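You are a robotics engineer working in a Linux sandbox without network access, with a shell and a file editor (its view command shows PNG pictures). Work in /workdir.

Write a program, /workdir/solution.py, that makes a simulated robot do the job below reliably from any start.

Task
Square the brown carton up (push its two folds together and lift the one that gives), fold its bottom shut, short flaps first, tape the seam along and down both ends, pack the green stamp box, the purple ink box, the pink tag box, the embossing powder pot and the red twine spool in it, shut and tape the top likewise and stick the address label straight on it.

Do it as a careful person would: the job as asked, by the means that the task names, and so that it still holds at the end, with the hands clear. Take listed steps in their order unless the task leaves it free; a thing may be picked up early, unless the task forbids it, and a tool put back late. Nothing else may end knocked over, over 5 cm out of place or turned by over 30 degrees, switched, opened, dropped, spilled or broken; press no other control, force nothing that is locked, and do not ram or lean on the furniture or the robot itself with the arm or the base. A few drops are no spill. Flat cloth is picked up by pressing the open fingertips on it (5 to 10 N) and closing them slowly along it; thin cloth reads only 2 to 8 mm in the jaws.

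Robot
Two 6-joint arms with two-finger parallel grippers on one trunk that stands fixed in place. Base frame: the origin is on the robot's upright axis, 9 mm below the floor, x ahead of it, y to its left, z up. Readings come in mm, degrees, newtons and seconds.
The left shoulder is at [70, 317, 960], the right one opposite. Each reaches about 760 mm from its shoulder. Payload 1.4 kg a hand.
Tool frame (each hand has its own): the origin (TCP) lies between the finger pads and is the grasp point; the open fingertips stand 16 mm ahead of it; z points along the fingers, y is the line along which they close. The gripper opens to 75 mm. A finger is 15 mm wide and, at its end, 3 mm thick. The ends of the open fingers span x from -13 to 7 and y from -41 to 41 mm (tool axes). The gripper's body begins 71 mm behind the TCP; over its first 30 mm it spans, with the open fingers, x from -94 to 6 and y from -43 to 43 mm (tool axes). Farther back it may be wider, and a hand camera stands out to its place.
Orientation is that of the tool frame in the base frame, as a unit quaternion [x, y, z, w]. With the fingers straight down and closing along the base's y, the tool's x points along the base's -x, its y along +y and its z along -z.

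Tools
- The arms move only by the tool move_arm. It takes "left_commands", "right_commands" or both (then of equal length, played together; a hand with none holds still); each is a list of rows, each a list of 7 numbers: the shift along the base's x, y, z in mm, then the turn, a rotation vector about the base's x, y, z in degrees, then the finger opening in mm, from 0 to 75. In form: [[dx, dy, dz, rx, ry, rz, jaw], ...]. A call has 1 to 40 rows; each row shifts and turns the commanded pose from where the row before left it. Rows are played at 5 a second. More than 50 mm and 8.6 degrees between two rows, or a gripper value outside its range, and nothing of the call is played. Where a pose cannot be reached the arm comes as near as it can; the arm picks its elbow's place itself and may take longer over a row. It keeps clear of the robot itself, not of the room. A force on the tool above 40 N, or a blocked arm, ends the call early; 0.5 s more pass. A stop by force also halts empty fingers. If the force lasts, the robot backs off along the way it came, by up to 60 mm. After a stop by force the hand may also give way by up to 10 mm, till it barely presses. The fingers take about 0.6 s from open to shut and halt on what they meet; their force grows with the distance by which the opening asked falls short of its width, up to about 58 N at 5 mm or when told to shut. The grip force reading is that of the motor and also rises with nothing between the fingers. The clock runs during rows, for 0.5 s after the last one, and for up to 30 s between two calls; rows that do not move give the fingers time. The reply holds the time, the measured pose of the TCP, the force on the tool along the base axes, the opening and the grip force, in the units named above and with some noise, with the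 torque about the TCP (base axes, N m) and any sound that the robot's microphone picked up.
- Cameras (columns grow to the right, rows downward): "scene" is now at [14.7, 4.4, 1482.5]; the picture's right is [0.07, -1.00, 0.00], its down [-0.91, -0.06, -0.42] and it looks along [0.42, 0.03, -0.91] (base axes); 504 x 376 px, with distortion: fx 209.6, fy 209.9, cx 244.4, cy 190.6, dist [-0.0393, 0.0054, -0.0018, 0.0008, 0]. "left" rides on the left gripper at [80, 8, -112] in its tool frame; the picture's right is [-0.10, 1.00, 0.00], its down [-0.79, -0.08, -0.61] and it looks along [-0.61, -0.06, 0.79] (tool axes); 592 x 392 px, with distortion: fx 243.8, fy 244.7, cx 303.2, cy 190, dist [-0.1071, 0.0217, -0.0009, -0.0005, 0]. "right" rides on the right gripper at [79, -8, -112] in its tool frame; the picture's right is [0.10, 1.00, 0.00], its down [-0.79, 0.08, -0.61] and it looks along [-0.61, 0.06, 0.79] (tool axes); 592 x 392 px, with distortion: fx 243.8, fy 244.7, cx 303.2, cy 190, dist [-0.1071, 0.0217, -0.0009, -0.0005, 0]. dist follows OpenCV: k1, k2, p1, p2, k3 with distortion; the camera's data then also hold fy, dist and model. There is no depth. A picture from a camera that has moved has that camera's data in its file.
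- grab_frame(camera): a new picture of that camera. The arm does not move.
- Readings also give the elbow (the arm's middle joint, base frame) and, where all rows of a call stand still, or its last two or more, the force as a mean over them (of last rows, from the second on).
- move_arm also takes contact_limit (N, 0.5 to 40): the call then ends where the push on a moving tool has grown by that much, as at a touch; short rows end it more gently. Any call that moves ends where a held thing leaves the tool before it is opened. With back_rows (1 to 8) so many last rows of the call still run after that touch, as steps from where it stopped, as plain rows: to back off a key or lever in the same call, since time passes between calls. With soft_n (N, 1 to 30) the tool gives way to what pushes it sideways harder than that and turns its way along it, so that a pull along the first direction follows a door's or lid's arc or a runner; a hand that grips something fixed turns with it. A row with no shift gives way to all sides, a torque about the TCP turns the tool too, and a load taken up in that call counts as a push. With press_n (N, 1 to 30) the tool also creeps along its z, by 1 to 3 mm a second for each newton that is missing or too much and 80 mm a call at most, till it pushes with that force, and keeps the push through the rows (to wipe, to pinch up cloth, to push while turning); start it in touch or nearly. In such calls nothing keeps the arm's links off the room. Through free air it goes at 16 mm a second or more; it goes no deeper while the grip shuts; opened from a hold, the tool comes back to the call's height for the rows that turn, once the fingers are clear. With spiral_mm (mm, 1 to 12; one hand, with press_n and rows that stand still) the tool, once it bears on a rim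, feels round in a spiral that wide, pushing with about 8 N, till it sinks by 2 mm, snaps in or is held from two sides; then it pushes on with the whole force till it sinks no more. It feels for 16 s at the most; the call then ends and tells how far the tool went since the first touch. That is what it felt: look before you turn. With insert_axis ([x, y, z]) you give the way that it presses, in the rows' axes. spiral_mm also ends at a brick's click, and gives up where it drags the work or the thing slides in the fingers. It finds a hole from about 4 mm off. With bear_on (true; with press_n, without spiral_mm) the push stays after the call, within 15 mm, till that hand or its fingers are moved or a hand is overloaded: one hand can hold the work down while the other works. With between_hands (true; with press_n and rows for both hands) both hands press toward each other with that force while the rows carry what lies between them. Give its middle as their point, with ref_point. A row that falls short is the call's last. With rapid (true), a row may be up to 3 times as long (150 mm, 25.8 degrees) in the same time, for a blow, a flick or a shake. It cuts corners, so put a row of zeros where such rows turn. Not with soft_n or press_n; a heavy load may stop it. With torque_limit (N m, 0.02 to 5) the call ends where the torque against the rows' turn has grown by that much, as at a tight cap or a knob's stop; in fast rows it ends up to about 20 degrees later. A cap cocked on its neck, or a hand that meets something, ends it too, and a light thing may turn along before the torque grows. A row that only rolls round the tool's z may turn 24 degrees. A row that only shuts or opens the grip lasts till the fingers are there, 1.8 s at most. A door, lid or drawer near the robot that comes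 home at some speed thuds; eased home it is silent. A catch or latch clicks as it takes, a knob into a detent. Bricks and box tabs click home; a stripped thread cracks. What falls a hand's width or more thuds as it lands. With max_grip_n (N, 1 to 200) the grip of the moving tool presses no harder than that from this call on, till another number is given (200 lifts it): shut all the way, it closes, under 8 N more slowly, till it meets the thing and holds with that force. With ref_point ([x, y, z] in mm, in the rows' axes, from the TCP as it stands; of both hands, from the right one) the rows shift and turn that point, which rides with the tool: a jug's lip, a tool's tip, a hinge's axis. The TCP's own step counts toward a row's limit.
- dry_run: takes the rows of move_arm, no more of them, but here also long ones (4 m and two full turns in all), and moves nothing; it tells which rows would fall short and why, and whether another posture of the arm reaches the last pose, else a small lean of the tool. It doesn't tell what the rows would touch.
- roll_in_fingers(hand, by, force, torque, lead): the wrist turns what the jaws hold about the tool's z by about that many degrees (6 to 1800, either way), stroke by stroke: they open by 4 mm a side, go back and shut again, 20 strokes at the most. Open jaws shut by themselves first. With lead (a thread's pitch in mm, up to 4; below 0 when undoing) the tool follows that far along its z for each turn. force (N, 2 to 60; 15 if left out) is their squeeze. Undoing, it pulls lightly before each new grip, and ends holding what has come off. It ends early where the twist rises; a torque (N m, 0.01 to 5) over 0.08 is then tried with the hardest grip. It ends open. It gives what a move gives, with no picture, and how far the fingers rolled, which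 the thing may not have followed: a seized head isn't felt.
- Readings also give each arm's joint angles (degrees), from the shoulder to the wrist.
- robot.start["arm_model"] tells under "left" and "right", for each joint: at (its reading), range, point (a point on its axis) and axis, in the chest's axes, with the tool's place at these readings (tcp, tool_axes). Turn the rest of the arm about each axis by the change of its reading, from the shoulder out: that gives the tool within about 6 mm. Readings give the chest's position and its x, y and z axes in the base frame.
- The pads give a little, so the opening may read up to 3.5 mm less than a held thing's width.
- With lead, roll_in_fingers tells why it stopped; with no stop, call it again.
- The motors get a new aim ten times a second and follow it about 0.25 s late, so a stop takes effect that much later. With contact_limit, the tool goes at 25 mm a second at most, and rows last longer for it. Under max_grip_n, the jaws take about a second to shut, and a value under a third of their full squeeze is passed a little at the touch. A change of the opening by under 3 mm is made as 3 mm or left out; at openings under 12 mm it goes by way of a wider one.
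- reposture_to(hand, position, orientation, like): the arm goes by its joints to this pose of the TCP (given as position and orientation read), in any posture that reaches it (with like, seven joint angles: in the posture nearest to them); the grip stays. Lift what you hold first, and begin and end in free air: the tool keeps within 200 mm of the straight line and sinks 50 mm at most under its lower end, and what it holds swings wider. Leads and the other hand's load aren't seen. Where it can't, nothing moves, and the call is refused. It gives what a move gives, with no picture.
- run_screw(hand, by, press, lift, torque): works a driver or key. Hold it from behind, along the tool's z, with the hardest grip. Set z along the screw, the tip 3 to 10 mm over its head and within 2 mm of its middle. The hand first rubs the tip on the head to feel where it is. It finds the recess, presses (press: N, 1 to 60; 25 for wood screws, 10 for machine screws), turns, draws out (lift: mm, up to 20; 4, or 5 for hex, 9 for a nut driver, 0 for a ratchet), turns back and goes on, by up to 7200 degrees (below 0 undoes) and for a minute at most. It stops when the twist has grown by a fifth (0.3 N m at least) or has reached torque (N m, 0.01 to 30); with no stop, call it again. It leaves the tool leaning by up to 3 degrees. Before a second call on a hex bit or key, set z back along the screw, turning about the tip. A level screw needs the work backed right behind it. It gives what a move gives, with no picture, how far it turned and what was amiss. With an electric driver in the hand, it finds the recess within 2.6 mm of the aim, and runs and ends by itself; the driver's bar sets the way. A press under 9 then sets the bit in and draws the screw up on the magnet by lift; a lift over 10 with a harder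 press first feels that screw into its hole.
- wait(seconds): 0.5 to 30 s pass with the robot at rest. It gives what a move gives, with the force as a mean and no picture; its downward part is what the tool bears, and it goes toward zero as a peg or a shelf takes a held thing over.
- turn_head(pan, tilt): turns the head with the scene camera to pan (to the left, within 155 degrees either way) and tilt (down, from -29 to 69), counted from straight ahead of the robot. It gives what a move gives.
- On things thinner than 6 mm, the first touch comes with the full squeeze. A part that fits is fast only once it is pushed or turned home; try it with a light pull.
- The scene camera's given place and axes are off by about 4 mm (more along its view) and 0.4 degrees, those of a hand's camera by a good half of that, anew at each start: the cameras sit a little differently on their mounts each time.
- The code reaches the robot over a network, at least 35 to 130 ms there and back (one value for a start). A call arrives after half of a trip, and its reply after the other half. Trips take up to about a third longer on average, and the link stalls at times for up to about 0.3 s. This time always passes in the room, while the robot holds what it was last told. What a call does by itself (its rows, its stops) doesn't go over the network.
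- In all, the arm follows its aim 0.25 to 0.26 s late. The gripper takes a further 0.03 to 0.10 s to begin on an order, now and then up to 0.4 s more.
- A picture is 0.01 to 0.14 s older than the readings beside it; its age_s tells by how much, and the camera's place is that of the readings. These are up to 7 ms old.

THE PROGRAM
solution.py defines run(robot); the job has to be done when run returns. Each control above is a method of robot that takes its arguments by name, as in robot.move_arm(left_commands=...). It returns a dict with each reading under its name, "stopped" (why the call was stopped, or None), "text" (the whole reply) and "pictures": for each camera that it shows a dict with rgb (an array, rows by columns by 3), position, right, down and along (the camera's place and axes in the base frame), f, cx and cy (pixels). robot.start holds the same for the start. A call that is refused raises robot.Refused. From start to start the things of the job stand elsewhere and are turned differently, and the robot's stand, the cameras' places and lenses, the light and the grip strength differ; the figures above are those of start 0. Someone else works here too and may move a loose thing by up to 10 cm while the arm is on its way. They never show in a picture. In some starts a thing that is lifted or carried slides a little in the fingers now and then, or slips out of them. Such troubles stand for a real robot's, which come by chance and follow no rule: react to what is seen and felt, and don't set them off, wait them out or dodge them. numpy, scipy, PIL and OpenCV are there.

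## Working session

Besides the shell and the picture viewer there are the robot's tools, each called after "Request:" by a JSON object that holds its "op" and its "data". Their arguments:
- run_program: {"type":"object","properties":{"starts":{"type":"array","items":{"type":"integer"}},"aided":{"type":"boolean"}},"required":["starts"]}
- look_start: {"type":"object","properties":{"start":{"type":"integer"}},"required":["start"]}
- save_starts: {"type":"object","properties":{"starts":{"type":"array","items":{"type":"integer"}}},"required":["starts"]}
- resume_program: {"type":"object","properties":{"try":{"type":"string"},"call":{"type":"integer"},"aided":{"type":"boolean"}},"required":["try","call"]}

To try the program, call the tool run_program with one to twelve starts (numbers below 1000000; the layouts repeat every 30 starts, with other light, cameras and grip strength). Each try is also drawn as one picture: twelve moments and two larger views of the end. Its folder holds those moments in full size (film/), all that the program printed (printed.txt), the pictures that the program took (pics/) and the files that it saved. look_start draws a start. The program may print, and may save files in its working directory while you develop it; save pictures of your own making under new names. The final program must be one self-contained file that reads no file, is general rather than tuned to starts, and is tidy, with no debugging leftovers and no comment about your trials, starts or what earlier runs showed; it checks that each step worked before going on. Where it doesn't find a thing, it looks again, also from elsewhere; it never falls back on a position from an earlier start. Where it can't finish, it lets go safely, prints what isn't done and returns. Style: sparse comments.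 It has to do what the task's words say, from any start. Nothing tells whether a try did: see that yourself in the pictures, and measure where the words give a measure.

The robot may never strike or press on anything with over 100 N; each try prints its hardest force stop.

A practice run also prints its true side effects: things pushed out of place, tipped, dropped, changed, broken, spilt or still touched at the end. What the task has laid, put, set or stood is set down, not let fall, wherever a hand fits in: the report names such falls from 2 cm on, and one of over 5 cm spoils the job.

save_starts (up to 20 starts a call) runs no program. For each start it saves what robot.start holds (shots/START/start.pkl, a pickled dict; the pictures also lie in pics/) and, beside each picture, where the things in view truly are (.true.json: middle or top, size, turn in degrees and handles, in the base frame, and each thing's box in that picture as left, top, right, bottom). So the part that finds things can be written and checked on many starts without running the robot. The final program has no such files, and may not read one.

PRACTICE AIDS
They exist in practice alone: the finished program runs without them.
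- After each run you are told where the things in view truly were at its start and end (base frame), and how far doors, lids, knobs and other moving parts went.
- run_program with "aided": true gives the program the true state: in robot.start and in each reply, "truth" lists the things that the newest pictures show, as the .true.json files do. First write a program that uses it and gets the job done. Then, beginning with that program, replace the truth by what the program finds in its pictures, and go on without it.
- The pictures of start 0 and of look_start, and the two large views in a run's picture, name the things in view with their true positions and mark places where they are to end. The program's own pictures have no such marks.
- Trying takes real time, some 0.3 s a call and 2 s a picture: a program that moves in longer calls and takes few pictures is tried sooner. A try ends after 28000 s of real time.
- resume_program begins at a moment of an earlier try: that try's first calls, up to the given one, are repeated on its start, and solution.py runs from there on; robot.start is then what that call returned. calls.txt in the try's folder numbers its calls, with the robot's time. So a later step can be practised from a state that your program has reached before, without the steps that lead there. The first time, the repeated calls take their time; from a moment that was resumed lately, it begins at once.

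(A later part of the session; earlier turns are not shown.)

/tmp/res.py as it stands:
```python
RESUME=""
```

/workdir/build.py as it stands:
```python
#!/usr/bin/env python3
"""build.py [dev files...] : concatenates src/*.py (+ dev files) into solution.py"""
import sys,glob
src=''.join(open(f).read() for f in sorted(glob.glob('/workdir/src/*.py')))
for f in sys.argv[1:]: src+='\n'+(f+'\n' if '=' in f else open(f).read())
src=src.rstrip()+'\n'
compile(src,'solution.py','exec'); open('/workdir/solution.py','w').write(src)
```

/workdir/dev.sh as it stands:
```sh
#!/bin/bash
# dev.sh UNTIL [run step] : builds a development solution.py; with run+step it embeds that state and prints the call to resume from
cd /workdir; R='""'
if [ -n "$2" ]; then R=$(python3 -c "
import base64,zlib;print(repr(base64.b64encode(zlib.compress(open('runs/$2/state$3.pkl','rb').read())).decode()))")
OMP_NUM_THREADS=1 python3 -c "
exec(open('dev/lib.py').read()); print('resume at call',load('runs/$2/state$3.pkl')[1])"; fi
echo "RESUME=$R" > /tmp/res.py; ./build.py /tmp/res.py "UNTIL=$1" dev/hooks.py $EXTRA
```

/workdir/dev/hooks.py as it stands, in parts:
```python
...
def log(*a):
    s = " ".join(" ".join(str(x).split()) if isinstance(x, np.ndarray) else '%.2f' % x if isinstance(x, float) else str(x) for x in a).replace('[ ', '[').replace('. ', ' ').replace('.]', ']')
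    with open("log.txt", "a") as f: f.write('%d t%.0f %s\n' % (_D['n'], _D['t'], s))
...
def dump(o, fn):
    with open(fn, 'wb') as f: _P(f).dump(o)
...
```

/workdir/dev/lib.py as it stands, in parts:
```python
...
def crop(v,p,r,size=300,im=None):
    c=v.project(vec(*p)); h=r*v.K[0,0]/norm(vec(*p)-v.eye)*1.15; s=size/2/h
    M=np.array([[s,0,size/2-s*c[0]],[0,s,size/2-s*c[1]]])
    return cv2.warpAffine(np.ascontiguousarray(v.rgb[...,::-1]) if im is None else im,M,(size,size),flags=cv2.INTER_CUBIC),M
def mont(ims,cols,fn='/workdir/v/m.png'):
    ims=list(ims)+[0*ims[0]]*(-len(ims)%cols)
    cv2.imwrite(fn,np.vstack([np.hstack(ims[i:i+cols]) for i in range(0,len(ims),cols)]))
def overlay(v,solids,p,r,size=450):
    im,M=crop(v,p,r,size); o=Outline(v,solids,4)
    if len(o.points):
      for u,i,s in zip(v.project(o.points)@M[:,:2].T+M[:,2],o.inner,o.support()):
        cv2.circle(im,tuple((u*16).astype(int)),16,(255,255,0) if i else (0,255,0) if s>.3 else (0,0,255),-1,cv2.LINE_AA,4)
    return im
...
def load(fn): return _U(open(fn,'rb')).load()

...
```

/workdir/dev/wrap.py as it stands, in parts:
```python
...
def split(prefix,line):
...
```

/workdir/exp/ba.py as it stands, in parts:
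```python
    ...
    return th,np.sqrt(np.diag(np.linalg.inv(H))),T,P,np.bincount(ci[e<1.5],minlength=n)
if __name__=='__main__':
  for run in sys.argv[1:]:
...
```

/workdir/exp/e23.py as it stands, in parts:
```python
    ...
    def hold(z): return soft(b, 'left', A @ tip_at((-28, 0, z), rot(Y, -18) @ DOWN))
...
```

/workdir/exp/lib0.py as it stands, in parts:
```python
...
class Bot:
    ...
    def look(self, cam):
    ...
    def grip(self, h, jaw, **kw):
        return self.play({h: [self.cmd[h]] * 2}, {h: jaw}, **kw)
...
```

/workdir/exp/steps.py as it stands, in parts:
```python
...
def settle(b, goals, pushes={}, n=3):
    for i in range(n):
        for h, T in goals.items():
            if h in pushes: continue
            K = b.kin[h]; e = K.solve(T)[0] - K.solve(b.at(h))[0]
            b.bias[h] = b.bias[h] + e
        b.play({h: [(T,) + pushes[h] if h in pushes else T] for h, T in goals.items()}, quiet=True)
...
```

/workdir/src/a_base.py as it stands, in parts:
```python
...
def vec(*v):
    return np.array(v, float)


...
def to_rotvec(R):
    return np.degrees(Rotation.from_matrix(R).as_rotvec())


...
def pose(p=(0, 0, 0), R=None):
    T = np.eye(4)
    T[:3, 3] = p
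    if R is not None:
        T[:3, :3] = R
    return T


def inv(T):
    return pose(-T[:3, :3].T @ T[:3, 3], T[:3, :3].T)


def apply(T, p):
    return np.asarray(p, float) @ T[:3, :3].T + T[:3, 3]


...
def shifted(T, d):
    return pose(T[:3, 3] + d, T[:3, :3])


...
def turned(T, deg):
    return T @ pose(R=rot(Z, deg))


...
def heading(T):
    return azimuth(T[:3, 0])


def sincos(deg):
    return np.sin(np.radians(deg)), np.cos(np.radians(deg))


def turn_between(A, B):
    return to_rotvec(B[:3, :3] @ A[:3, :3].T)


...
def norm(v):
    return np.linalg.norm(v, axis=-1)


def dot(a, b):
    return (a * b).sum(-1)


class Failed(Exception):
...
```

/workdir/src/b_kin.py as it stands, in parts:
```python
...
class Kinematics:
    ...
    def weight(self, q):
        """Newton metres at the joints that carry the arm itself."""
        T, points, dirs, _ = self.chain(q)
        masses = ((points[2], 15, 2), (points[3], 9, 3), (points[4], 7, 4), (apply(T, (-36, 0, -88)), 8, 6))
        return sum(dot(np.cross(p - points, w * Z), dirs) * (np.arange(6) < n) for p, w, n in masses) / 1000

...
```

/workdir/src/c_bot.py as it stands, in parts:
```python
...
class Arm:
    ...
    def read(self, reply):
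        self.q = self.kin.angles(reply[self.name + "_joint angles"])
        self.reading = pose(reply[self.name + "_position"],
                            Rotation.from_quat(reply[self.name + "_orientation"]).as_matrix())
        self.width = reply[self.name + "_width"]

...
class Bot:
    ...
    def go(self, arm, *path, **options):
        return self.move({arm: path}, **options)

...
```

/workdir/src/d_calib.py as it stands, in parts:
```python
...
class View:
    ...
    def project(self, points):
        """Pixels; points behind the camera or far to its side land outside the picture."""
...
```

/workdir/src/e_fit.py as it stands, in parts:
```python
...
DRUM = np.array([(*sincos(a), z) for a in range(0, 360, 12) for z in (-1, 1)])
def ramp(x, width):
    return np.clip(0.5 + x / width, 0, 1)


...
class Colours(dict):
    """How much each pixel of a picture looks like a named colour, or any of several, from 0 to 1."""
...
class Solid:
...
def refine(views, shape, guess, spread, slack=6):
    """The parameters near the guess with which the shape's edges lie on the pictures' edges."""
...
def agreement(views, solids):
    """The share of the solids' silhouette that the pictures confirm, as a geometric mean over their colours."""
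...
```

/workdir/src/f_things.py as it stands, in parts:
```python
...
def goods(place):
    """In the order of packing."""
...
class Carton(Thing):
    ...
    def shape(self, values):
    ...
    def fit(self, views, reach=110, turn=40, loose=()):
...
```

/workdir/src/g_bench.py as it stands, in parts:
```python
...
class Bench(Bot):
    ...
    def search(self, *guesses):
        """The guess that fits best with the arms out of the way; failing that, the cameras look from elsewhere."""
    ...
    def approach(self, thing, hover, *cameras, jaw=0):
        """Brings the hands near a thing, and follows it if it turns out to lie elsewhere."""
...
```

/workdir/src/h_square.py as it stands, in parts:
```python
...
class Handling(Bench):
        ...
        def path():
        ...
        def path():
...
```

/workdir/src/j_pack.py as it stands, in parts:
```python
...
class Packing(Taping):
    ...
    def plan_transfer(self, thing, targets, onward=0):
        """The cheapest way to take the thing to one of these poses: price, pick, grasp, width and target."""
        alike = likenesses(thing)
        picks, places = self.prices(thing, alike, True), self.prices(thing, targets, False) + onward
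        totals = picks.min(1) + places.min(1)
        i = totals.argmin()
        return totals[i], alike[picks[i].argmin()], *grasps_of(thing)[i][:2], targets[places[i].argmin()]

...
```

```bash
cd /workdir && cat > dev/e110.py <<'E'
exec(open('/workdir/dev/lib.py').read())
import re
for d in sys.argv[1:]:
    print('==',d)
    L=open(d+'/log.txt').read().split('STEP 6')[-1].split('STEP 7')[0].splitlines()
    for i,l in enumerate(L):
        m=re.match(r'(\d+) t\d+ +fit (\w+) .* ok ([\d.]+) \[([^]]*)\] d \[([^]]*)\] \[\(\[([^]]*)\]',l)
        if m and m[2]!='carton' and any('plan' in x for x in L[i+1:i+3]):
            th,before,vs,a,kw=load(f'{d}/f{m[1]}_{m[2]}.pkl'); v=vs[0]
            val=vec(*map(float,m[4].split())); tr=vec(*map(float,m[6].split(',')))
            job=load(d+'/state6.pkl')[0]; kin=job.left.kin
            print(m[1],m[2][:5],m[3],'err',val[:2]-tr[:2],'z',val[2],'q',v.q,'w',np.round(kin.weight(v.q)*100),'sense',v.sense)
E
python3 dev/e110.py runs/110_start280 runs/106_start255 runs/100_start220; grep -n "def weight" -A14 src/b_kin.py; sed -n '/^3[789]/p;/^4[01]/p' runs/110_start280/log.txt | grep -E "miss|!!|FORCE" | cut -c1-200
```

```text
== runs/110_start280
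316 purpl 0.58 err [ 3.4 -3.7] z 743.7 q [17.9 60.8 43.5 74.  -6.7 60.7] w [    1. -1503.  -608.    -3.    -2.    -0.] sense [ 1.  1. -1. -1. -1.  1.]
330 purpl 0.67 err [ 5.8 -4.2] z 736.1 q [  3.6  26.7 107.   58.2   9.   46.5] w [   2. -944. -487.   39.   14.   -0.] sense [-1.  1. -1.  1.  1. -1.]
347 pink 0.65 err [ 4.1 -1.3] z 743.6 q [ 17.2  59.6  50.9  47.   17.6 -26.1] w [    1. -1547.  -663.   -61.    15.     0.] sense [ 1.  1. -1. -1.  1. -1.]
361 pink 0.65 err [ 6.6 -4.9] z 736.4 q [  6.   23.3 111.3  53.4   5.6  48.9] w [   2. -896. -494.   27.   11.   -0.] sense [ 1.  1. -1.  1. -1.  1.]
378 embos 0.71 err [ 8.4 -4.8] z 740.1 q [17.2 49.3 64.5 75.4 10.5 60. ] w [    1. -1343.  -567.    30.    17.    -0.] sense [ 1.  1. -1.  1.  1.  1.]
395 red 0.29 err [-0.2  0.6] z 743.8 q [  32.4   63.7   37.5   80.4   -7.6 -104.8] w [   -2. -1522.  -602.     2.   -14.     0.] sense [ 1.  1. -1. -1. -1. -1.]
412 red 0.30 err [-1.2 -0.4] z 743.6 q [  30.4   63.6   37.2   80.3   -7.5 -106.6] w [   -2. -1523.  -604.     0.   -14.     0.] sense [ 1.  1. -1. -1.  1. -1.]
442 red 0.26 err [ 9.4 -5.9] z 743.4 q [17.4 16.7 72.  81.   2.2  1.8] w [   0. -899. -609.  -26.    3.    0.] sense [ 1.  1. -1. -1.  1.  1.]
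460 green 0.76 err [ 6.8 -4.9] z 741.8 q [ 7.4 49.9 64.1 73.8  5.8 50.5] w [    2. -1353.  -570.    26.    11.    -0.] sense [1. 1. 1. 1. 1. 1.]
== runs/106_start255
306 purpl 0.75 err [-6.9  5.1] z 734.3 q [ 3.3 57.2 54.  74.5  0.6  5.3] w [   -3. -1441.  -578.    23.     1.     0.] sense [1.  1.  1.  0.6 1.  1. ]
323 pink 0.78 err [-6.9  5.5] z 734.5 q [-7.2 58.3 51.9 75.4 -0.7 -5.9] w [   -2. -1453.  -580.    22.    -2.    -0.] sense [ 1.  1.  1.  1. -1. -1.]
340 embos 0.71 err [-7.9  6.6] z 732.3 q [  13.2   68.    30.9   77.4  -10.1 -106.2] w [   -4. -1570.  -616.   -13.   -17.    -0.] sense [ 1.  1. -1.  1. -1. -1.]
357 red 0.35 err [-7.2  6.5] z 734.4 q [   3.1   66.7   33.5   76.6  -10.2 -100.9] w [   -3. -1560.  -616.   -12.   -17.    -0.] sense [ 1.  1. -1. -1. -1. -1.]
374 green 0.80 err [-7.6  4.9] z 733.8 q [13.8 55.2 56.3 68.9  0.1 15.9] w [   -4. -1437.  -594.     7.     2.    -0.] sense [1.  1.  1.  0.7 1.  1. ]
== runs/100_start220
316 purpl 0.64 err [-2.2 -0.6] z 748.0 q [17.6 64.7 35.7 79.  -6.7 60.6] w [   -1. -1532.  -604.     0.    -2.    -0.] sense [ 1.  1. -1.  1. -1.  1.]
330 purpl 0.68 err [ 3.4 -2.8] z 739.3 q [  3.6  27.2 105.4  59.3   8.9  46.6] w [   1. -957. -494.   39.   14.   -0.] sense [-1.  1. -1.  1.  1. -1.]
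347 pink 0.75 err [0.8 2.4] z 747.1 q [ 17.1  61.6  47.3  48.4  17.4 -26. ] w [   -1. -1567.  -666.   -62.    15.     0.] sense [ 1.  1. -1. -1.  1. -1.]
361 pink 0.69 err [ 4.6 -3.2] z 738.9 q [  5.7  23.7 110.   54.4   5.6  48.5] w [   1. -906. -500.   27.   11.   -0.] sense [ 1.  1. -1.  1. -1.  1.]
378 embos 0.69 err [ 3.2 -2.6] z 744.0 q [17.  50.2 61.9 77.6 10.5 59.7] w [   -1. -1355.  -569.    31.    17.    -0.] sense [ 1.   1.  -0.6  1.   1.   1. ]
397 red 0.34 err [-7.1  3.8] z 747.4 q [ 32.3  66.   31.9  86.   -2.8 -89.9] w [   -4. -1529.  -591.    10.   -10.     0.] sense [ 1.   0.5 -1.   1.  -0.7  1. ]
416 green 0.80 err [ 4.9 -3.9] z 744.1 q [12.3 49.9 63.1 71.3  1.9 54.8] w [    0. -1365.  -583.    15.     7.    -0.] sense [ 1.   1.  -1.   1.  -0.8  1. ]
72:    def weight(self, q):
73-        """Newton metres at the joints that carry the arm itself."""
74-        T, points, dirs, _ = self.chain(q)
75-        masses = ((points[2], 15, 2), (points[3], 9, 3), (points[4], 7, 4), (apply(T, (-36, 0, -88)), 8, 6))
76-        return sum(dot(np.cross(p - points, w * Z), dirs) * (np.arange(6) < n) for p, w, n in masses) / 1000
77-
78-    def solve(self, T):
79-        """Joint angles for one pose or many, and the degrees left to the nearest limit."""
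80-        T = inv(pose(self.base, self.stand)) @ T
81-        x, z = T[..., :3, 0], T[..., :3, 2]
82-        W = T[..., :3, 3] + T[..., :3, :3] @ self.centre
83-        yaw = np.arctan2(W[..., 1], W[..., 0])
84-        out = np.stack([np.cos(yaw), np.sin(yaw), 0 * yaw], -1)
85-        pitch = np.arctan2(-z[..., 2], dot(z, out))
86-        aside = np.arcsin(np.clip(dot(z, np.cross(Z, out)), -1, 1))
38 t36   miss left 2.14 0.10
38 t36   miss right 3.72 0.52
41 t39   miss left 1.14 0.16
41 t39   miss right 0.68 0.32
377 t699   miss left 3.21 0.79
385 t711   miss left 5.07 0.37
394 t732   miss left 2.85 0.15
403 t746   miss left 3.06 0.26
406 t752   miss left 1.25 0.52
406 t752   miss right 4.16 0.45
407 t755   miss left 2.32 0.70
409 t758   miss left 4.65 0.53
410 t764   miss left 3.10 0.59
411 t765   miss left 2.27 0.49
```

```bash
cd /workdir && sed -n '/^def apply_errors/,$p' src/d_calib.py; sed -n 1,13p src/d_calib.py; cat > dev/e110b.py <<'E'
exec(open('/workdir/dev/lib.py').read())
ims=[]
for d in sorted(glob.glob('/workdir/runs/1[01][06]_start*')):
    fs=sorted(glob.glob(d+'/f[3-9]??_embossing.pkl'))
    if not fs: continue
    job=load(d+'/state6.pkl')[0]; a=job.left
    th,before,vs,_,kw=load(fs[0]); v=vs[0]
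    T=v.pose@inv(a.mount)@inv(a.camera)
    print(d[-3:],'mount',np.round(to_rotvec(a.mount[:3,:3]),2),a.mount[:3,3],'off',a.offset)
    row=[]
    for s in -1,1:
        p=apply(T,(0,s*31.5,16)); im,M=crop(v,p,12,130)
        for x in -5,0,7:
            u=v.project(apply(T,(x,s*31.5,16)))@M[:,:2].T+M[:,2]; cv2.circle(im,tuple((u*16).astype(int)),24,(0,255,0),-1,cv2.LINE_AA,4)
        row.append(im)
    im=np.hstack(row); cv2.putText(im,d[-3:],(4,16),0,.55,(0,255,255),2); ims.append(im)
mont(ims,5)
E
python3 dev/e110b.py
```

```text
def apply_errors(bot, views, errors):
    """Sets the errors in the robot's model; gives each camera's pose and how it moves with them."""
    rows, owners = errors.reshape(-1, 6), (*bot.arms, bot)
    for owner, error in zip(owners, rows):
        owner.mount = pose(error[:3], from_rotvec(error[3:]))
    for arm, offset, stand in zip(bot.arms, rows[3:5], rows[5:7]):
        arm.offset, arm.kin.base, arm.kin.stand = offset, arm.told.base + stand[:3], from_rotvec(stand[3:])
    slopes = np.zeros((len(views), len(rows), 6, 6))
    for i, view in enumerate(views):
        view.place(rows[7 + i])
        owner = owners.index(view.arm or bot)
        slopes[i, owner] = np.kron(np.eye(2), view.pose[:3, :3])
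        if view.arm:
            _, points, dirs, _ = view.arm.kin.chain(view.true_q)
            slopes[i, [3 + owner, 7 + i]] = np.c_[np.radians(np.cross(dirs, view.eye - points)), dirs].T
            slopes[i, 5 + owner] = np.eye(6)
            slopes[i, 5 + owner, :3, 3:] = np.radians(np.cross(np.eye(3), view.eye - points[0])).T
    return np.array([view.pose for view in views]), slopes.transpose(0, 2, 1, 3).reshape(6 * len(views), -1)


def calibrate(bot, views):
    """Bundle adjustment of the joints' and the camera mounts' errors."""
    mark, seen_by, xy = sightings(views)
    marks, count, focal = mark.max() + 1, len(views), 245
    spread = np.r_[HAND_CAMERA_ERROR, HAND_CAMERA_ERROR, HEAD_CAMERA_ERROR, JOINT_ERROR, JOINT_ERROR,
                   STAND_ERROR, STAND_ERROR, [0.06] * (6 * count)]
    errors = np.zeros(len(spread))
    T = apply_errors(bot, views, errors)[0][seen_by]
    rays = np.einsum("nij,nj->ni", T[:, :3, :3], np.c_[xy, np.ones(len(xy))])
    rays /= norm(rays)[:, None]
    across = 1.001 * np.eye(3) - rays[:, :, None] * rays[:, None]
    points = np.linalg.solve(summed(mark, across, marks),
                             summed(mark, across @ (T[:, :3, 3] + 500 * rays)[..., None], marks))[..., 0]
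    for step in range(18):
        T, slopes = apply_errors(bot, views, errors)
        R, reach = T[seen_by, :3, :3], points[mark] - T[seen_by, :3, 3]
        c = np.einsum("nji,nj->ni", R, reach)
        depth = np.maximum(c[:, 2:], 30)
        miss = focal * (c[:, :2] / depth - xy)
        scale = max(0.6, 20 * 0.7 ** step)
        weight = 2 * (c[:, 2] > 30) / (scale ** 2 + dot(miss, miss))
        by_point = (focal / depth)[:, None] * np.swapaxes(R[:, :, :2] - R[:, :, 2:] * (c[:, :2] / depth)[:, None], 1, 2)
        J = np.concatenate([by_point, -by_point, np.radians(np.cross(by_point, reach[:, None])), miss[..., None]], 2)
        H = weight[:, None, None] * np.swapaxes(J, 1, 2) @ J
        of_point, of_view = summed(mark, H[:, :3], marks), summed(seen_by, H[:, 3:9], count)
        V = np.linalg.inv(of_point[:, :, :3] * (1 + 1e-4 * np.eye(3)) + 1e-6 * np.eye(3))
        W, WV = np.zeros((2, count, 6, marks, 3))
        W[seen_by, :, mark], WV[seen_by, :, mark] = H[:, 3:9, :3], H[:, 3:9, :3] @ V[mark]
        W, WV = W.reshape(6 * count, -1), WV.reshape(6 * count, -1)
        reduced = block_diag(*of_view[:, :, 3:9]) - WV @ W.T
        pull = of_view[:, :, 9].ravel() - WV @ of_point[:, :, 9].ravel()
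        change = -np.linalg.solve(slopes.T @ reduced @ slopes + np.diag(spread ** -2),
                                  slopes.T @ pull + errors / spread ** 2)
        errors = errors + change
        points -= np.einsum("mij,mj->mi", V, of_point[:, :, 9] + (slopes @ change @ W).reshape(-1, 3))
    apply_errors(bot, views, errors)
    log("  sightings", np.sum(norm(miss) < 1.5), len(miss))
    if np.sum(norm(miss) < 1.5) < max(300, len(miss) / 2):
        raise Failed("the cameras do not agree with each other")


# ---------------------------------------------------------------- self-calibration

HAND_CAMERA_ERROR = vec(2, 2, 3, 0.2, 0.2, 0.2)
HEAD_CAMERA_ERROR = vec(3, 3, 5, 0.4, 0.4, 0.4)
JOINT_ERROR = vec(0.4, 0.4, 0.4, 2.5, 2, 2.2)
STAND_ERROR = vec(10, 4, 3, 0.5, 0.5, 0.01)


def camera_pose(picture):
    R = np.column_stack([picture["right"], picture["down"], picture["along"]])
    return pose(picture["position"], Rotation.from_matrix(R).as_matrix())


210 mount [-0.2 -0.1 -0.1] [-2.1 -0.5  3.1] off [ 0.2  0.3 -0.1 -2.5 -0.4 -1. ]
214 mount [-0.1  0.2  0.2] [ 0.9  1.9 -1.6] off [-0.1 -0.  -0.   1.8  0.7  0.9]
215 mount [-0.1  0.  -0. ] [-0.5 -0.2  3.8] off [ 0.  -0.1  0.9  2.6  0.7 -4.3]
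216 mount [-0.2 -0.1 -0.1] [1.8 0.6 1. ] off [ 0.5  0.3 -0.2  1.2 -1.8 -0.1]
217 mount [-0. -0. -0.] [ 1.1 -2.2 -2.6] off [ 0.5  0.9 -0.1  4.7 -1.6  1.4]
218 mount [-0.1 -0.  -0. ] [ 0.1  0.7 -2.3] off [ 0.1 -0.1 -0.1  1.8 -0.1 -1.5]
220 mount [-0.1  0.   0. ] [-0.6 -0.5  0.4] off [ 0.4  0.1  0.2 -5.2 -2.  -1.5]
223 mount [-0.1  0.1  0.1] [-0.6 -2.6  2.2] off [ 0.2 -0.4 -0.3 -5.3 -1.7  2. ]
225 mount [ 0.  0. -0.] [ 1.2  1.  -5.3] off [ 0.4  0.2 -0.2 -0.4  0.3 -1. ]
227 mount [-0.1  0.1  0.1] [ 0.9 -0.   3.6] off [ 0.1  0.2  0.   0.9 -1.   1.4]
229 mount [ 0. -0. -0.] [-0.6 -1.2  2.2] off [-0.   0.6 -0.2 -1.  -0.3  1. ]
219 mount [ 0.2 -0.   0. ] [-0.7  0.1  1.3] off [ 0.4 -0.1  0.3 -0.4 -1.7  3.5]
221 mount [ 0.2 -0.1 -0.1] [-0.9  0.1 -0.6] off [-0.1  0.2  0.4 -1.3  1.1  0.7]
222 mount [-0.2  0.2  0.2] [-1.5 -2.   0.4] off [ 0.2  0.8 -0.3 -1.7 -0.8 -0.7]
224 mount [-0.1  0.   0.1] [-0.7  0.1 -3.8] off [-0.2  0.4 -0.1  3.7  2.6  3.2]
226 mount [-0.1  0.   0.1] [-0.8 -1.9 -1.3] off [-0.9  0.3 -0.2  0.2  2.   4.2]
228 mount [ 0.  -0.1 -0.1] [0.1 0.  2.3] off [ 0.6  0.4  0.2  2.4 -0.6 -2.7]
230 mount [0.  0.  0.1] [-2.1  0.9 -2.8] off [-0.1  0.6  0.2  4.3  1.3 -2.5]
233 mount [-0.3  0.1  0. ] [ 0.7  0.3 -0.1] off [ 1.  -0.  -0.1 -1.5 -3.6  0.3]
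234 mount [-0.1  0.1  0.1] [-1.4 -1.3  1.1] off [-0.2  0.1 -0.1  1.7  0.7  3.1]
239 mount [-0.1 -0.1 -0.1] [ 0.7 -1.9  1.9] off [-0.3  0.4 -0.3  2.5  2.7 -0.6]
255 mount [0.2 0.1 0.1] [-1.  -0.7 -0.2] off [ 0.3  0.1 -0.2 -0.4  0.3 -0.9]
259 mount [-0.1  0.2  0.2] [-0.1 -0.2 -3.1] off [ 0.1  0.6 -0.2 -1.1 -0.3  0.9]
280 mount [-0.  0.  0.] [-0.2 -1.3 -1.5] off [ 0.2  0.1  0.3 -5.2 -1.9 -1.4]
```

View /workdir/v/m.png

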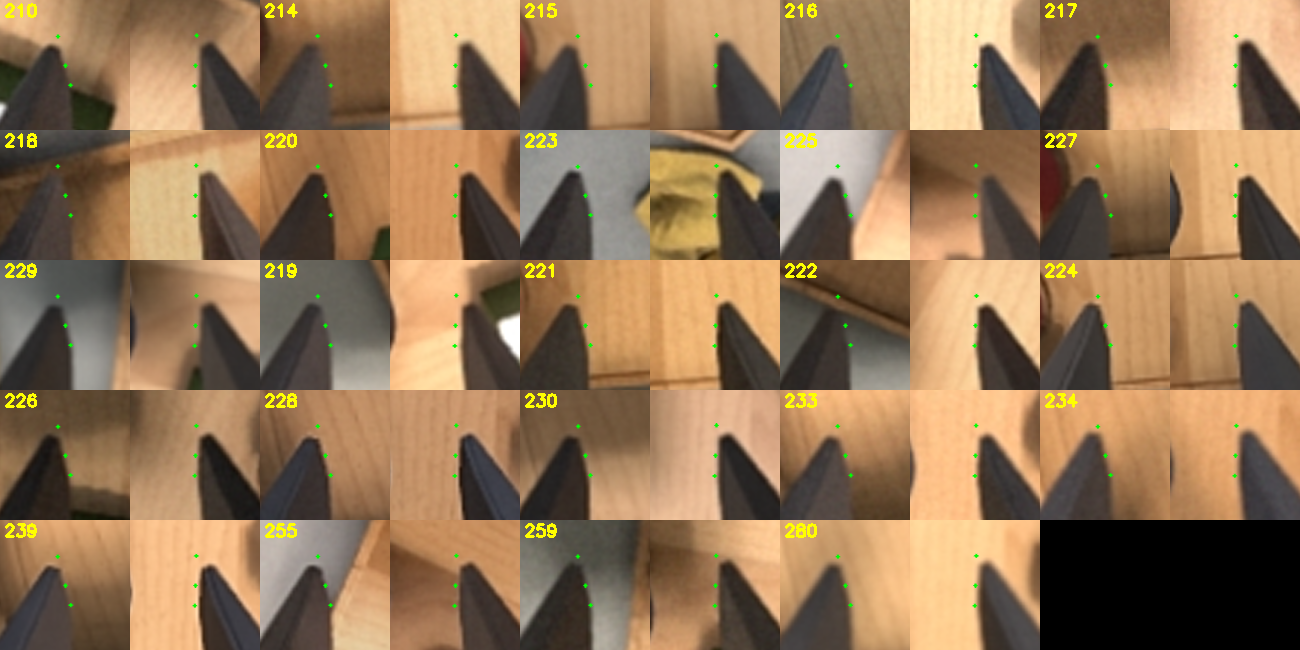

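```bash
cd /workdir && cat > dev/p111.py <<'E'
def _pick(self, thing, targets, onward=0):
    left = self.left
    def hover():
        self.plan = _, pick, grasp, width, _ = self.plan_transfer(thing, targets, onward)
        left.jaw, self.turn = min(width + 22, 75), heading(pick) - heading(thing.frame)
        return {left: shifted(pick @ grasp, 75 * Z + 25 * (pick @ grasp)[:3, 0])}
    self.approach(thing, hover, left, jaw=None)
    *_, grasp, width, target = self.plan
    T = turned(thing.frame, self.turn) @ grasp
    def probe(w):
        old = thing.values.copy(); ok = thing.fit(self.look(left), 20, 10)
        log("  PROBE", w, ok, "thing moved (tool)", (thing.values - old)[:3] @ T[:3, :3], "off goal", apply(inv(left.goal), left.pose[:3, 3]), turn_between(left.goal, left.pose), left.q, left.sense)
        thing.values = old
    probe("hover")
    self.go(left, shifted(T, 38 * Z), speed=18)
    self.settle(left)
    probe("low")
    self.go(left, T, speed=8)
    probe("at")
    w = self.grip(left, 0, max_grip_n=10)
    probe("gripped %.1f" % w)
    if not -5 < w - width < 3:
        self.grip(left, min(width + 22, 75))
        self.go(left, shifted(T, 85 * Z), speed=12)
        raise Failed(f"the {thing.name} cannot be gripped")
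    left.hold(thing, grasp @ pose(apply(inv(T), left.pose[:3, 3]) * (1, 0, 1)))
    self.origin = T @ inv(grasp)
    self.go(left, shifted(T, 90 * Z), speed=16)
    return target
Packing.pick = _pick
E
EXTRA=dev/p111.py ./dev.sh 6 110_start280 6
```

```text
resume at call 291
```

Request:
{"op": "resume_program", "data": {"try": "110_start280", "call": 291, "aided": true}}

```text
start 280: the program ran to its end; ended at 815 s after 174 calls; force stops 0; side effects: none; picture: runs/111_start280/film.png
truly, at the start (base frame, mm): brown carton middle [480.0, 193.0, 744.0], turned -84.0 degrees; green stamp box middle [481.0, 388.0, 763.0], turned 139.0 degrees; brown carton inside top [435.0, 189.0, 821.0], turned -84.0 degrees; purple ink box middle [538.0, 455.0, 761.0], turned 139.0 degrees; pink tag box middle [597.0, 523.0, 759.0], turned 139.0 degrees; embossing powder pot middle [446.0, 474.0, 767.0], turned 139.0 degrees; red twine spool middle [508.0, 545.0, 768.0], turned 139.0 degrees; address label middle [510.0, -332.0, 817.0], turned -94.0 degrees; brown carton back bottom flap middle [406.0, 36.0, 753.0], turned to 0.0 degrees (shut 90.0, open 0.0); brown carton front bottom flap middle [391.0, 185.0, 744.0], turned to 0.0 degrees (shut 90.0, open 0.0); brown carton left bottom flap middle [392.0, 215.0, 750.0], turned to 0.0 degrees (shut 90.0, open 0.0); brown carton back wall middle [494.0, 44.0, 753.0], turned to 178.0 degrees (shut 90.0, open 0.0); brown carton left wall middle [477.0, 223.0, 750.0], turned to 2.0 degrees (shut 90.0, open 0.0); red tape gun middle [470.0, -142.0, 771.0], turned -10.0 degrees; brown carton back top flap middle [583.0, 53.0, 753.0], turned to 0.0 degrees (shut 90.0, open 0.0); order goods board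 middle [514.0, 481.0, 747.0], turned 139.0 degrees
truly, at the end (base frame, mm): brown carton middle [360.0, 76.0, 795.0], turned 60.0 degrees; green stamp box middle [417.0, 42.0, 764.0], turned -121.0 degrees; brown carton inside top [426.0, 38.0, 750.0], turned 60.0 degrees; purple ink box middle [485.0, 53.0, 762.0], turned 60.0 degrees; pink tag box middle [445.0, -21.0, 760.0], turned -121.0 degrees; embossing powder pot middle [385.0, -14.0, 768.0], turned -120.0 degrees; red twine spool middle [449.0, 95.0, 769.0], turned -120.0 degrees; address label middle [510.0, -332.0, 817.0], turned -94.0 degrees; brown carton front top flap middle [360.0, 76.0, 883.0], turned to 0.7 degrees (shut 90.0, open 0.0); brown carton left top flap middle [359.0, -80.0, 867.0], turned to -48.4 degrees (shut 90.0, open 0.0)
truly, parts that move: brown carton back bottom flap turns from 90 (shut) to 0 (open) degrees: 0 at the start, -2 to 90.5 on the way, 90 at the end; brown carton front bottom flap turns from 90 (shut) to 0 (open) degrees: 0 at the start, -2 to 90.3 on the way, 90 at the end; brown carton left bottom flap turns from 90 (shut) to 0 (open) degrees: 0 at the start, 0 to 98.4 on the way, 89.7 at the end; brown carton back wall turns from 90 (shut) to 0 (open) degrees: 178 at the start, 45 to 178 on the way, 90.2 at the end; brown carton left wall turns from 90 (shut) to 0 (open) degrees: 2 at the start, 2 to 135 on the way, 89.8 at the end; brown carton back top flap turns from 90 (shut) to 0 (open) degrees: 0 at the start, -1.1 to 4.2 on the way, 0.2 at the end; brown carton left top flap turns from 90 (shut) to 0 (open) degrees: 0 at the start, -96.8 to 0.9 on the way, -48.4 at the end; brown carton front top flap turns from 90 (shut) to 0 (open) degrees: 0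 at the start, -1.5 to 6.9 on the way, 0.7 at the end
reached 7 465 814.6
```

```bash
cd /workdir && cp old/final_109.py solution.py; ls -d runs/111*; grep -E "PROBE|plan|TROUBLE" runs/111*/log.txt | cut -c1-210
```

```text
runs/111_start280
317 t587   PROBE hover True thing moved (tool) [0.4 0.2 -0.7] off goal [1.4 2.2 -3.3] [0.3 -0.7 0.1] [18 61.4 42.5 74.8 -6.7 60.7] [1 1 -1 -1 -1 1]
321 t590   PROBE low True thing moved (tool) [1.8 -0.3 -2.6] off goal [-1.6 0.3 -1 ] [-0.1 -0 0.2] [15.6 67.6 37.9 73.4 -6.6 57.8] [-1 1 -1 1 0.4 -1 ]
323 t592   PROBE at True thing moved (tool) [2.6 0.8 -1.9] off goal [-1.6 -0.5 1.1] [-0.1 0.3 0.2] [15.5 70.2 41.9 67.2 -6.6 57.7] [-1 1 1 -1 0.4 -1 ]
325 t594   PROBE gripped 37.0 True thing moved (tool) [1.5 0.5 -0.8] off goal [-2.2 0.7 1.8] [-0 -0 0.3] [15.5 70.1 42.3 66.5 -6.5 57.7] [-1 1 1 -1 0.4 -1 ]
335 t608   PROBE hover True thing moved (tool) [-0.2 0 0.3] off goal [1.1 -0.3 -2.3] [-0.2 -0.2 -0.2] [3.6 26.5 107 58.3 8.8 46.7] [-1 1 -1 1 1 -1]
339 t611   PROBE low True thing moved (tool) [-0.3 0.1 0.3] off goal [-1.2 -0.2 0.1] [0 -0 -0.1] [1.2 34.7 105.7 51.7 8.7 44 ] [-1 -1 1 -1 -0.9 -1 ]
341 t612   PROBE at True thing moved (tool) [-0.7 0.2 0.6] off goal [-1 -1.4 0.9] [0 0.3 -0 ] [1.1 40.3 107.2 44.9 8.6 43.9] [-1 1 1 -1 -1 -1]
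343 t615   PROBE gripped 37.5 True thing moved (tool) [-0.8 -2 1 ] off goal [-0.5 -2.5 1.9] [-0.1 0.2 0.1] [1.1 40.2 107.6 44.6 8.5 43.7] [-1 1 1 -1 -1 -1]
356 t644   PROBE hover True thing moved (tool) [-0.2 0.1 -0.2] off goal [-4.9 0.6 -2.3] [0.7 -0.4 0.1] [17.4 60.2 50.3 46.9 17.4 -26 ] [1 1 -1 -1 1 -1]
360 t647   PROBE low True thing moved (tool) [-1.6 4.3 -1.9] off goal [0.7 2.4 1.2] [-0.4 0.3 0.2] [19.5 68.5 40.2 49.4 16 -24.9] [1 1 -1 1 -1 -1]
362 t648   PROBE at True thing moved (tool) [-0.6 2.9 -1.7] off goal [-0.5 2 -0.9] [-0.1 -0 0.3] [19.4 70.4 44.6 42.7 16.1 -25.1] [1 1 1 -1 -1 -1]
364 t650   PROBE gripped 61.3 True thing moved (tool) [-1.6 2.8 -0.5] off goal [-1.3 2.5 -0.6] [-0.1 -0.1 0.2] [19.5 70.6 44.3 42.8 16.2 -25 ] [1 1 1 -1 -1 -1]
374 t667   PROBE hover True thing moved (tool) [-0.4 -0.3 0.3] off goal [2.5 2.7 -3.2] [0.1 -0.4 0 ] [6.2 23.3 110.8 53.9 5.6 49 ] [1 1 -1 1 -1 1]
378 t670   PROBE low True thing moved (tool) [-0.3 0.2 0.5] off goal [-1.7 -0.2 1 ] [-0 -0.3 0.2] [1.9 31 110.7 46.4 5.2 45.1] [-1 -1 1 -1 -1 -1]
380 t671   PROBE at True thing moved (tool) [-0.3 0.8 0.5] off goal [-0.7 -2.4 0.2] [-0 -0.3 0.2] [1.7 36.1 113.1 38.8 5.2 45 ] [-1 1 1 -1 -1 -1]
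382 t674   PROBE gripped 41.2 True thing moved (tool) [-0 -2.1 0.7] off goal [-0.5 -2.9 1.5] [-0.1 -0.2 0.2] [1.7 36.4 113.1 38.8 5.2 45 ] [-1 1 1 -1 -1 -1]
395 t699   PROBE hover True thing moved (tool) [-0.5 0.1 0.6] off goal [1.6 3.5 -2.9] [-0 -0.7 -0 ] [17.2 49.8 63.2 76.3 10.3 59.9] [1 1 -1 1 1 1]
399 t702   PROBE low True thing moved (tool) [0.8 -0.1 0.2] off goal [-0.9 0.7 -0.1] [0 -0.3 0 ] [14.1 56.4 61.5 72 10.2 56.9] [-1 1 -1 -1 1 -1]
401 t704   PROBE at True thing moved (tool) [0.1 -0.1 0.3] off goal [-2 -1.1 -0.3] [-0.1 -0 -0.1] [13.9 59.9 63.8 66.5 10.2 56.7] [-1 1 1 -1 1 -1]
403 t707   PROBE gripped 40.0 True thing moved (tool) [-0.2 -2 0.5] off goal [-2.1 -2.1 3.6] [0.2 0.3 0.1] [13.8 60.4 63.9 66.3 10.4 56.6] [-1 1 1 -1 1 -1]
422 t749   PROBE hover True thing moved (tool) [-9.4 2.3 -2.8] off goal [-1 -2.4 -6.3] [0.5 -0.4 -0.1] [32.5 63 37.4 80.8 -7.6 -104.6] [1 1 -1 -1 1 -1]
426 t752   PROBE low True thing moved (tool) [-3.2 0.3 -0.3] off goal [2.2 -1.5 -1.2] [0.4 -0.5 -0.1] [34.5 61.6 50.3 69.6 -7.8 -102.4] [-1 -1 1 -1 -1 -1]
428 t754   PROBE at True thing moved (tool) [-3.7 -0.1 0.3] off goal [2.1 -0.8 -1.3] [0.3 -0.2 -0.2] [34.5 64.5 53.6 63.7 -7.8 -102.4] [-1 1 1 -1 -1 -1]
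430 t756   PROBE gripped 38.1 True thing moved (tool) [-3.8 0.5 0.3] off goal [1.6 -0.1 2.2] [-0 -0.3 -0.1] [34.5 64.7 54 63.2 -8 -102.4] [-1 1 1 -1 -1 -1]
443 t785   PROBE hover True thing moved (tool) [-0.4 -0.4 0.6] off goal [1 1 -1.8] [-0 -0.5 -0 ] [8.8 46.5 69.4 68.2 1.8 52 ] [1 1 1 -1 -1 -1]
447 t788   PROBE low True thing moved (tool) [0.5 -0 -0.8] off goal [-0.6 0.3 -0.7] [-0 -0.1 0.1] [6.1 54.3 64.4 65.9 1.9 49.1] [-1 1 -1 1 1 -1]
449 t790   PROBE at True thing moved (tool) [0.8 0.3 0 ] off goal [0.3 -0.1 -1.3] [-0 -0 0.1] [6.1 57.4 67.5 59.6 1.9 49.1] [-1 1 1 -1 1 -1]
451 t792   PROBE gripped 45.4 True thing moved (tool) [0.5 -0.2 0.7] off goal [0.7 -0.6 1.7] [-0 0.2 0.3] [6.1 57.9 67.4 59.6 1.9 49 ] [-1 1 1 -1 1 -1]
```

```bash
cd /workdir && sed -n '/^41[3-9]/p;/^42/p' runs/111*/log.txt | cut -c1-170; cat > dev/e110c.py <<'E'
exec(open('/workdir/dev/lib.py').read())
ims=[]
for f in sorted(glob.glob('/workdir/runs/111_start280/f4??_red.pkl'))+['/workdir/runs/110_start280/f395_red.pkl','/workdir/runs/110_start280/f412_red.pkl']:
    th,before,vs,_,kw=load(f); v=vs[0]
    print(f[-12:],v.q,v.eye,v.sense,th.values,th.score)
    im=overlay(v,th.solids,th.values[:3]+20*Z,50,300); cv2.putText(im,f[-11:-8],(4,16),0,.55,(0,255,255),2); ims.append(im)
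mont(ims,5)
E
python3 dev/e110c.py; ls runs/110_start280/pics | tail -22 | tr '\n' ' '
```

```text
413 t726   fit embossing powder pot ok 0.65 [390.1 -20 743.7 59.6] d [-5.7 2.1 -1 0 ] [([385.0, -14.0, 768.0], -120.0)]
414 t731   miss left 6.43 0.61
415 t731   fit red twine spool NO 0.13 [517.5 539.4 744 -41.5] d [0 0 0 0] [([508.0, 545.0, 768.0], 139.0)]
417 t736   miss left 6.20 0.85
417 t736   miss right 4.30 0.49
418 t740   miss left 4.98 0.41
420 t744   miss left 3.54 0.69
420 t744   fit red twine spool ok 0.32 [518 539.6 744 -41.5] d [0.5 0.2 -0 0 ] [([508.0, 545.0, 768.0], 139.0)]
420 t744   fit red twine spool NO 0.23 [517.5 539.4 744 -41.5] d [0 0 0 0] [([508.0, 545.0, 768.0], 139.0)]
420 t744   fit red twine spool ok 0.27 [517.4 539 743.9 -41.5] d [-0.1 -0.4 -0.1 -0 ] [([508.0, 545.0, 768.0], 139.0)]
421 t749   miss left 6.78 0.62
422 t749   fit red twine spool ok 0.27 [509.1 544.4 745.1 -41.5] d [-8.9 4.7 1.1 0 ] [([508.0, 545.0, 768.0], 139.0)]
422 t749   PROBE hover True thing moved (tool) [-9.4 2.3 -2.8] off goal [-1 -2.4 -6.3] [0.5 -0.4 -0.1] [32.5 63 37.4 80.8 -7.6 -104.6] [1 1 -1 -1 1 -1]
426 t752   fit red twine spool ok 0.27 [515.4 541.6 743.7 -41.5] d [-2.6 1.9 -0.3 0 ] [([508.0, 545.0, 768.0], 139.0)]
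426 t752   PROBE low True thing moved (tool) [-3.2 0.3 -0.3] off goal [2.2 -1.5 -1.2] [0.4 -0.5 -0.1] [34.5 61.6 50.3 69.6 -7.8 -102.4] [-1 -1 1 -1 -1 -1]
428 t754   fit red twine spool ok 0.28 [515.3 542.2 743.1 -41.5] d [-2.6 2.5 -0.9 0 ] [([508.0, 545.0, 768.0], 139.0)]
428 t754   PROBE at True thing moved (tool) [-3.7 -0.1 0.3] off goal [2.1 -0.8 -1.3] [0.3 -0.2 -0.2] [34.5 64.5 53.6 63.7 -7.8 -102.4] [-1 1 1 -1 -1 -1]
f415_red.pkl [  32.6   62.7   39.7   79.2   -7.1 -104.6] [571.2 482.8 977.7] [ 1.  1. -1. -1.  1. -1.] [517.5 539.4 744.  -41.5] 0.1293246994495505
f420_red.pkl [27.5 26.5 57.6 86.   2.   2.3] [ 298.   441.9 1124.7] [ 1.   1.  -1.   0.7  1.   1. ] [517.4 539.  743.9 -41.5] 0.2671694947841678
f422_red.pkl [  32.4   62.8   37.7   80.6   -7.5 -104.7] [572.8 481.  986.6] [ 1.  1. -1. -1.  1. -1.] [509.1 544.4 745.1 -41.5] 0.2659028065553396
f426_red.pkl [  34.4   61.5   50.6   69.4   -7.7 -102.4] [556.7 494.3 941.5] [-1. -1.  1. -1. -1. -1.] [515.4 541.6 743.7 -41.5] 0.2741103148868078
f428_red.pkl [  34.5   64.3   53.9   63.6   -7.8 -102.4] [556.6 494.3 903.8] [-1.  1.  1. -1. -1. -1.] [515.3 542.2 743.1 -41.5] 0.27596144564818353
f430_red.pkl [  34.5   64.5   54.3   63.    -7.9 -102.4] [556.2 494.2 900.2] [-1.  1.  1. -1. -1. -1.] [514.8 541.7 743.1 -41.5] 0.3659118091924762
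f440_red.pkl [-36.3  36.2  58.7  80.4  13.   85.5] [ 479.2  147.3 1106.8] [ 0.6  1.  -1.   1.   1.  -0.8] [ 460.5   88.2  744.7 -120.7] 0.2068491436583215
f395_red.pkl [  32.4   63.7   37.5   80.4   -7.6 -104.8] [574.2 481.4 980.2] [ 1.  1. -1. -1. -1. -1.] [507.8 545.6 743.8 -41.5] 0.289947598209845
f412_red.pkl [  30.4   63.6   37.2   80.3   -7.5 -106.6] [583.4 466.3 982.7] [ 1.  1. -1. -1.  1. -1.] [517.8 533.6 743.6 -41.5] 0.3018071583691997
467_left.json 467_left.png 478_scene.json 478_scene.png 479_right.json 479_right.png 485_left.json 485_left.png 487_left.json 487_left.png 495_scene.json 495_scene.png 496_right.json 496_right.png 502_left.json 502_left.png 504_scene.json 504_scene.png 505_left.json 505_left.png 506_right.json 506_right.png 
```

View /workdir/v/m.png

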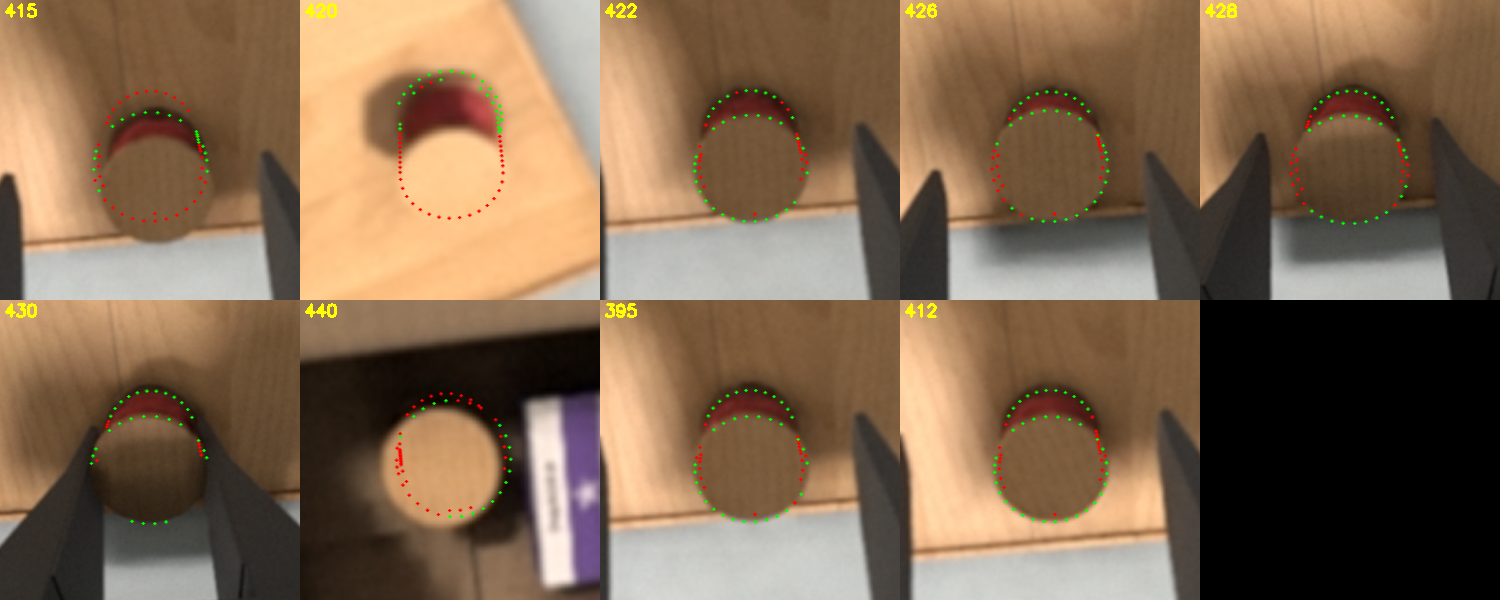

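```bash
cd /workdir && nproc && cat > dev/e110d.py <<'E'
import os; os.environ['OMP_NUM_THREADS']='1'; os.environ['OPENBLAS_NUM_THREADS']='1'
exec(open('/workdir/dev/lib.py').read())
import re,multiprocessing as mp
cv2.setNumThreads(1)
def cases():
    out=[]
    for f in sorted(glob.glob('/workdir/runs/1*/f[3-9]??_red.pkl')):
        n=f[-11:-8]; L=[l for l in open(os.path.dirname(f)+'/log.txt') if l.startswith(n+' ') and 'fit red' in l]
        m=re.search(r'\(\[([^]]*)\]',L[0])
        if not m: continue
        tr=vec(*map(float,m[1].split(',')))
        if tr[1]>220: out.append((f,tr))
    return out
def one(c):
    f,tr=c; th,before,vs,_,kw=load(f)
    th=goods(before)[3]
    fn='/tmp/ref_'+f.replace('/','_')
    if not os.path.exists(fn):
        fits=[refine(vs,th.shape,vec(tr[0]+x,tr[1]+y,*before[2:]),th.spread,2.5) for x in range(-12,13,4) for y in range(-12,13,4)]
        pickle.dump(max(fits,key=lambda v:agreement(vs,th.shape(v))),open(fn,'wb'))
    ref=pickle.load(open(fn,'rb')); rnd=np.random.default_rng(1); res=[]
    for r in 0,6,6,10,10,10,16,16,40,80:
        th.values=ref+vec(*(r*vec(*sincos(rnd.uniform(0,360)))),0,0)
        ok=th.fit(vs); res.append((ok,norm((th.values-ref)[:2]),th.score))
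    th.values=ref+vec(*(70*vec(*sincos(rnd.uniform(0,360)))),0,0); th.fit(vs,30); 
    return f,norm(vs[0].eye-ref[:3]),res,th.score
if __name__=='__main__':
    if len(sys.argv)>1: exec(open(sys.argv[1]).read())
    R=mp.Pool(os.cpu_count()).map(one,cases())
    for near in True,False:
        S=[r for r in R if (r[1]<300)==near]; A=np.array([r[2] for r in S])
        print('near' if near else 'far',len(S),'found',((A[...,0]>0)&(A[...,1]<3.5)).mean(0).round(2).tolist(),'wrong',((A[...,0]>0)&(A[...,1]>=3.5)).sum(),'score',np.percentile(A[:,0,2],(0,10,50,100)).round(2).tolist(),'false',np.percentile([r[3] for r in S],(50,90,100)).round(2).tolist())
E
time python3 dev/e110d.py
```

```text
2
near 40 found [0.92, 0.92, 0.92, 0.85, 0.72, 0.8, 0.8, 0.82, 0.8, 0.75] wrong 0 score [0.19, 0.27, 0.32, 0.61] false [0.08, 0.11, 0.14]
far 5 found [1.0, 1.0, 1.0, 1.0, 1.0, 1.0, 1.0, 1.0, 1.0, 1.0] wrong 0 score [0.3, 0.31, 0.31, 0.32] false [0.08, 0.08, 0.08]
real	0m27.321s
user	0m49.601s
sys	0m0.529s
```

```bash
cd /workdir && cat > /tmp/vA.py <<'E'
_m=Colours.__missing__
def _mm(self,name):
    if name=='wood':
        self[name]=np.float32(self["brown"]*np.maximum(ramp(self.light+0.35,0.9),0.3)); return self[name]
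    return _m(self,name)
Colours.__missing__=_mm
E
cat > /tmp/vB.py <<'E'
def _entry(self, eye, points):
    back = inv(self.pose)
    origin, way = apply(back, eye), (points - eye) @ back[:3, :3].T + 1e-9
    middle, span = -origin / way, self.half / abs(way)
    if self.form is DRUM:
        run = norm(way[..., :2])
        nearest = -dot(way[..., :2], origin[:2]) / run ** 2
        spare = self.half[0] ** 2 - dot(origin[:2], origin[:2]) + (nearest * run) ** 2
        middle[..., :2], span[..., :2] = nearest[..., None], (np.sqrt(np.maximum(spare, 0)) / run)[..., None]
    near, far = (middle - span).max(-1), (middle + span).min(-1)
    return np.where((near < far) & (far > 0), near, np.inf)
Solid.entry=_entry
E
cat /tmp/vA.py /tmp/vB.py > /tmp/vC.py
cat /tmp/vA.py > /tmp/vD.py; cat >> /tmp/vD.py <<'E'
_g=goods
def goods(p):
    g=_g(p); g[3].need=0.2; return g
E
for v in A B C D; do echo $v; python3 dev/e110d.py /tmp/v$v.py; done; grep -n "\.entry(" src/*.py | cut -c1-150
```

```text
A
near 40 found [0.92, 0.92, 0.92, 0.92, 0.92, 0.92, 0.92, 0.92, 0.92, 0.88] wrong 0 score [0.19, 0.27, 0.32, 0.6] false [0.08, 0.11, 0.14]
far 5 found [1.0, 1.0, 1.0, 1.0, 1.0, 1.0, 1.0, 1.0, 1.0, 1.0] wrong 0 score [0.29, 0.29, 0.3, 0.3] false [0.08, 0.08, 0.08]
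B
near 40 found [0.98, 0.98, 0.98, 0.95, 0.88, 0.92, 0.92, 0.92, 0.92, 0.88] wrong 0 score [0.23, 0.3, 0.37, 0.61] false [0.05, 0.1, 0.13]
far 5 found [1.0, 1.0, 1.0, 1.0, 1.0, 1.0, 1.0, 1.0, 1.0, 1.0] wrong 0 score [0.33, 0.33, 0.35, 0.36] false [0.03, 0.05, 0.06]
C
near 40 found [0.98, 0.98, 0.98, 0.98, 0.98, 0.98, 0.98, 0.98, 0.98, 0.98] wrong 0 score [0.23, 0.3, 0.37, 0.6] false [0.05, 0.1, 0.13]
far 5 found [1.0, 1.0, 1.0, 1.0, 1.0, 1.0, 1.0, 1.0, 1.0, 1.0] wrong 0 score [0.31, 0.32, 0.33, 0.34] false [0.03, 0.05, 0.06]
D
near 40 found [0.98, 0.98, 0.98, 0.98, 0.98, 0.98, 0.98, 0.98, 0.98, 0.92] wrong 2 score [0.19, 0.27, 0.32, 0.6] false [0.08, 0.11, 0.14]
far 5 found [1.0, 1.0, 1.0, 1.0, 1.0, 1.0, 1.0, 1.0, 1.0, 1.0] wrong 0 score [0.29, 0.29, 0.3, 0.3] false [0.08, 0.08, 0.08]
src/e_fit.py:96:            seen &= (owner == k) | (solid.entry(view.eye, points + 0.3 * outward) > 1)
src/e_fit.py:98:            inner |= alike & np.isfinite(solid.entry(view.eye, points + 6 * outward))
src/g_bench.py:23:        bare = np.min([solid.entry(view.eye, bands[1]) for solid in solids]
src/g_bench.py:24:                      + [ROBOT_BODY[0].entry(view.eye, bands[0] - 6 * X)], 0) > 1
```

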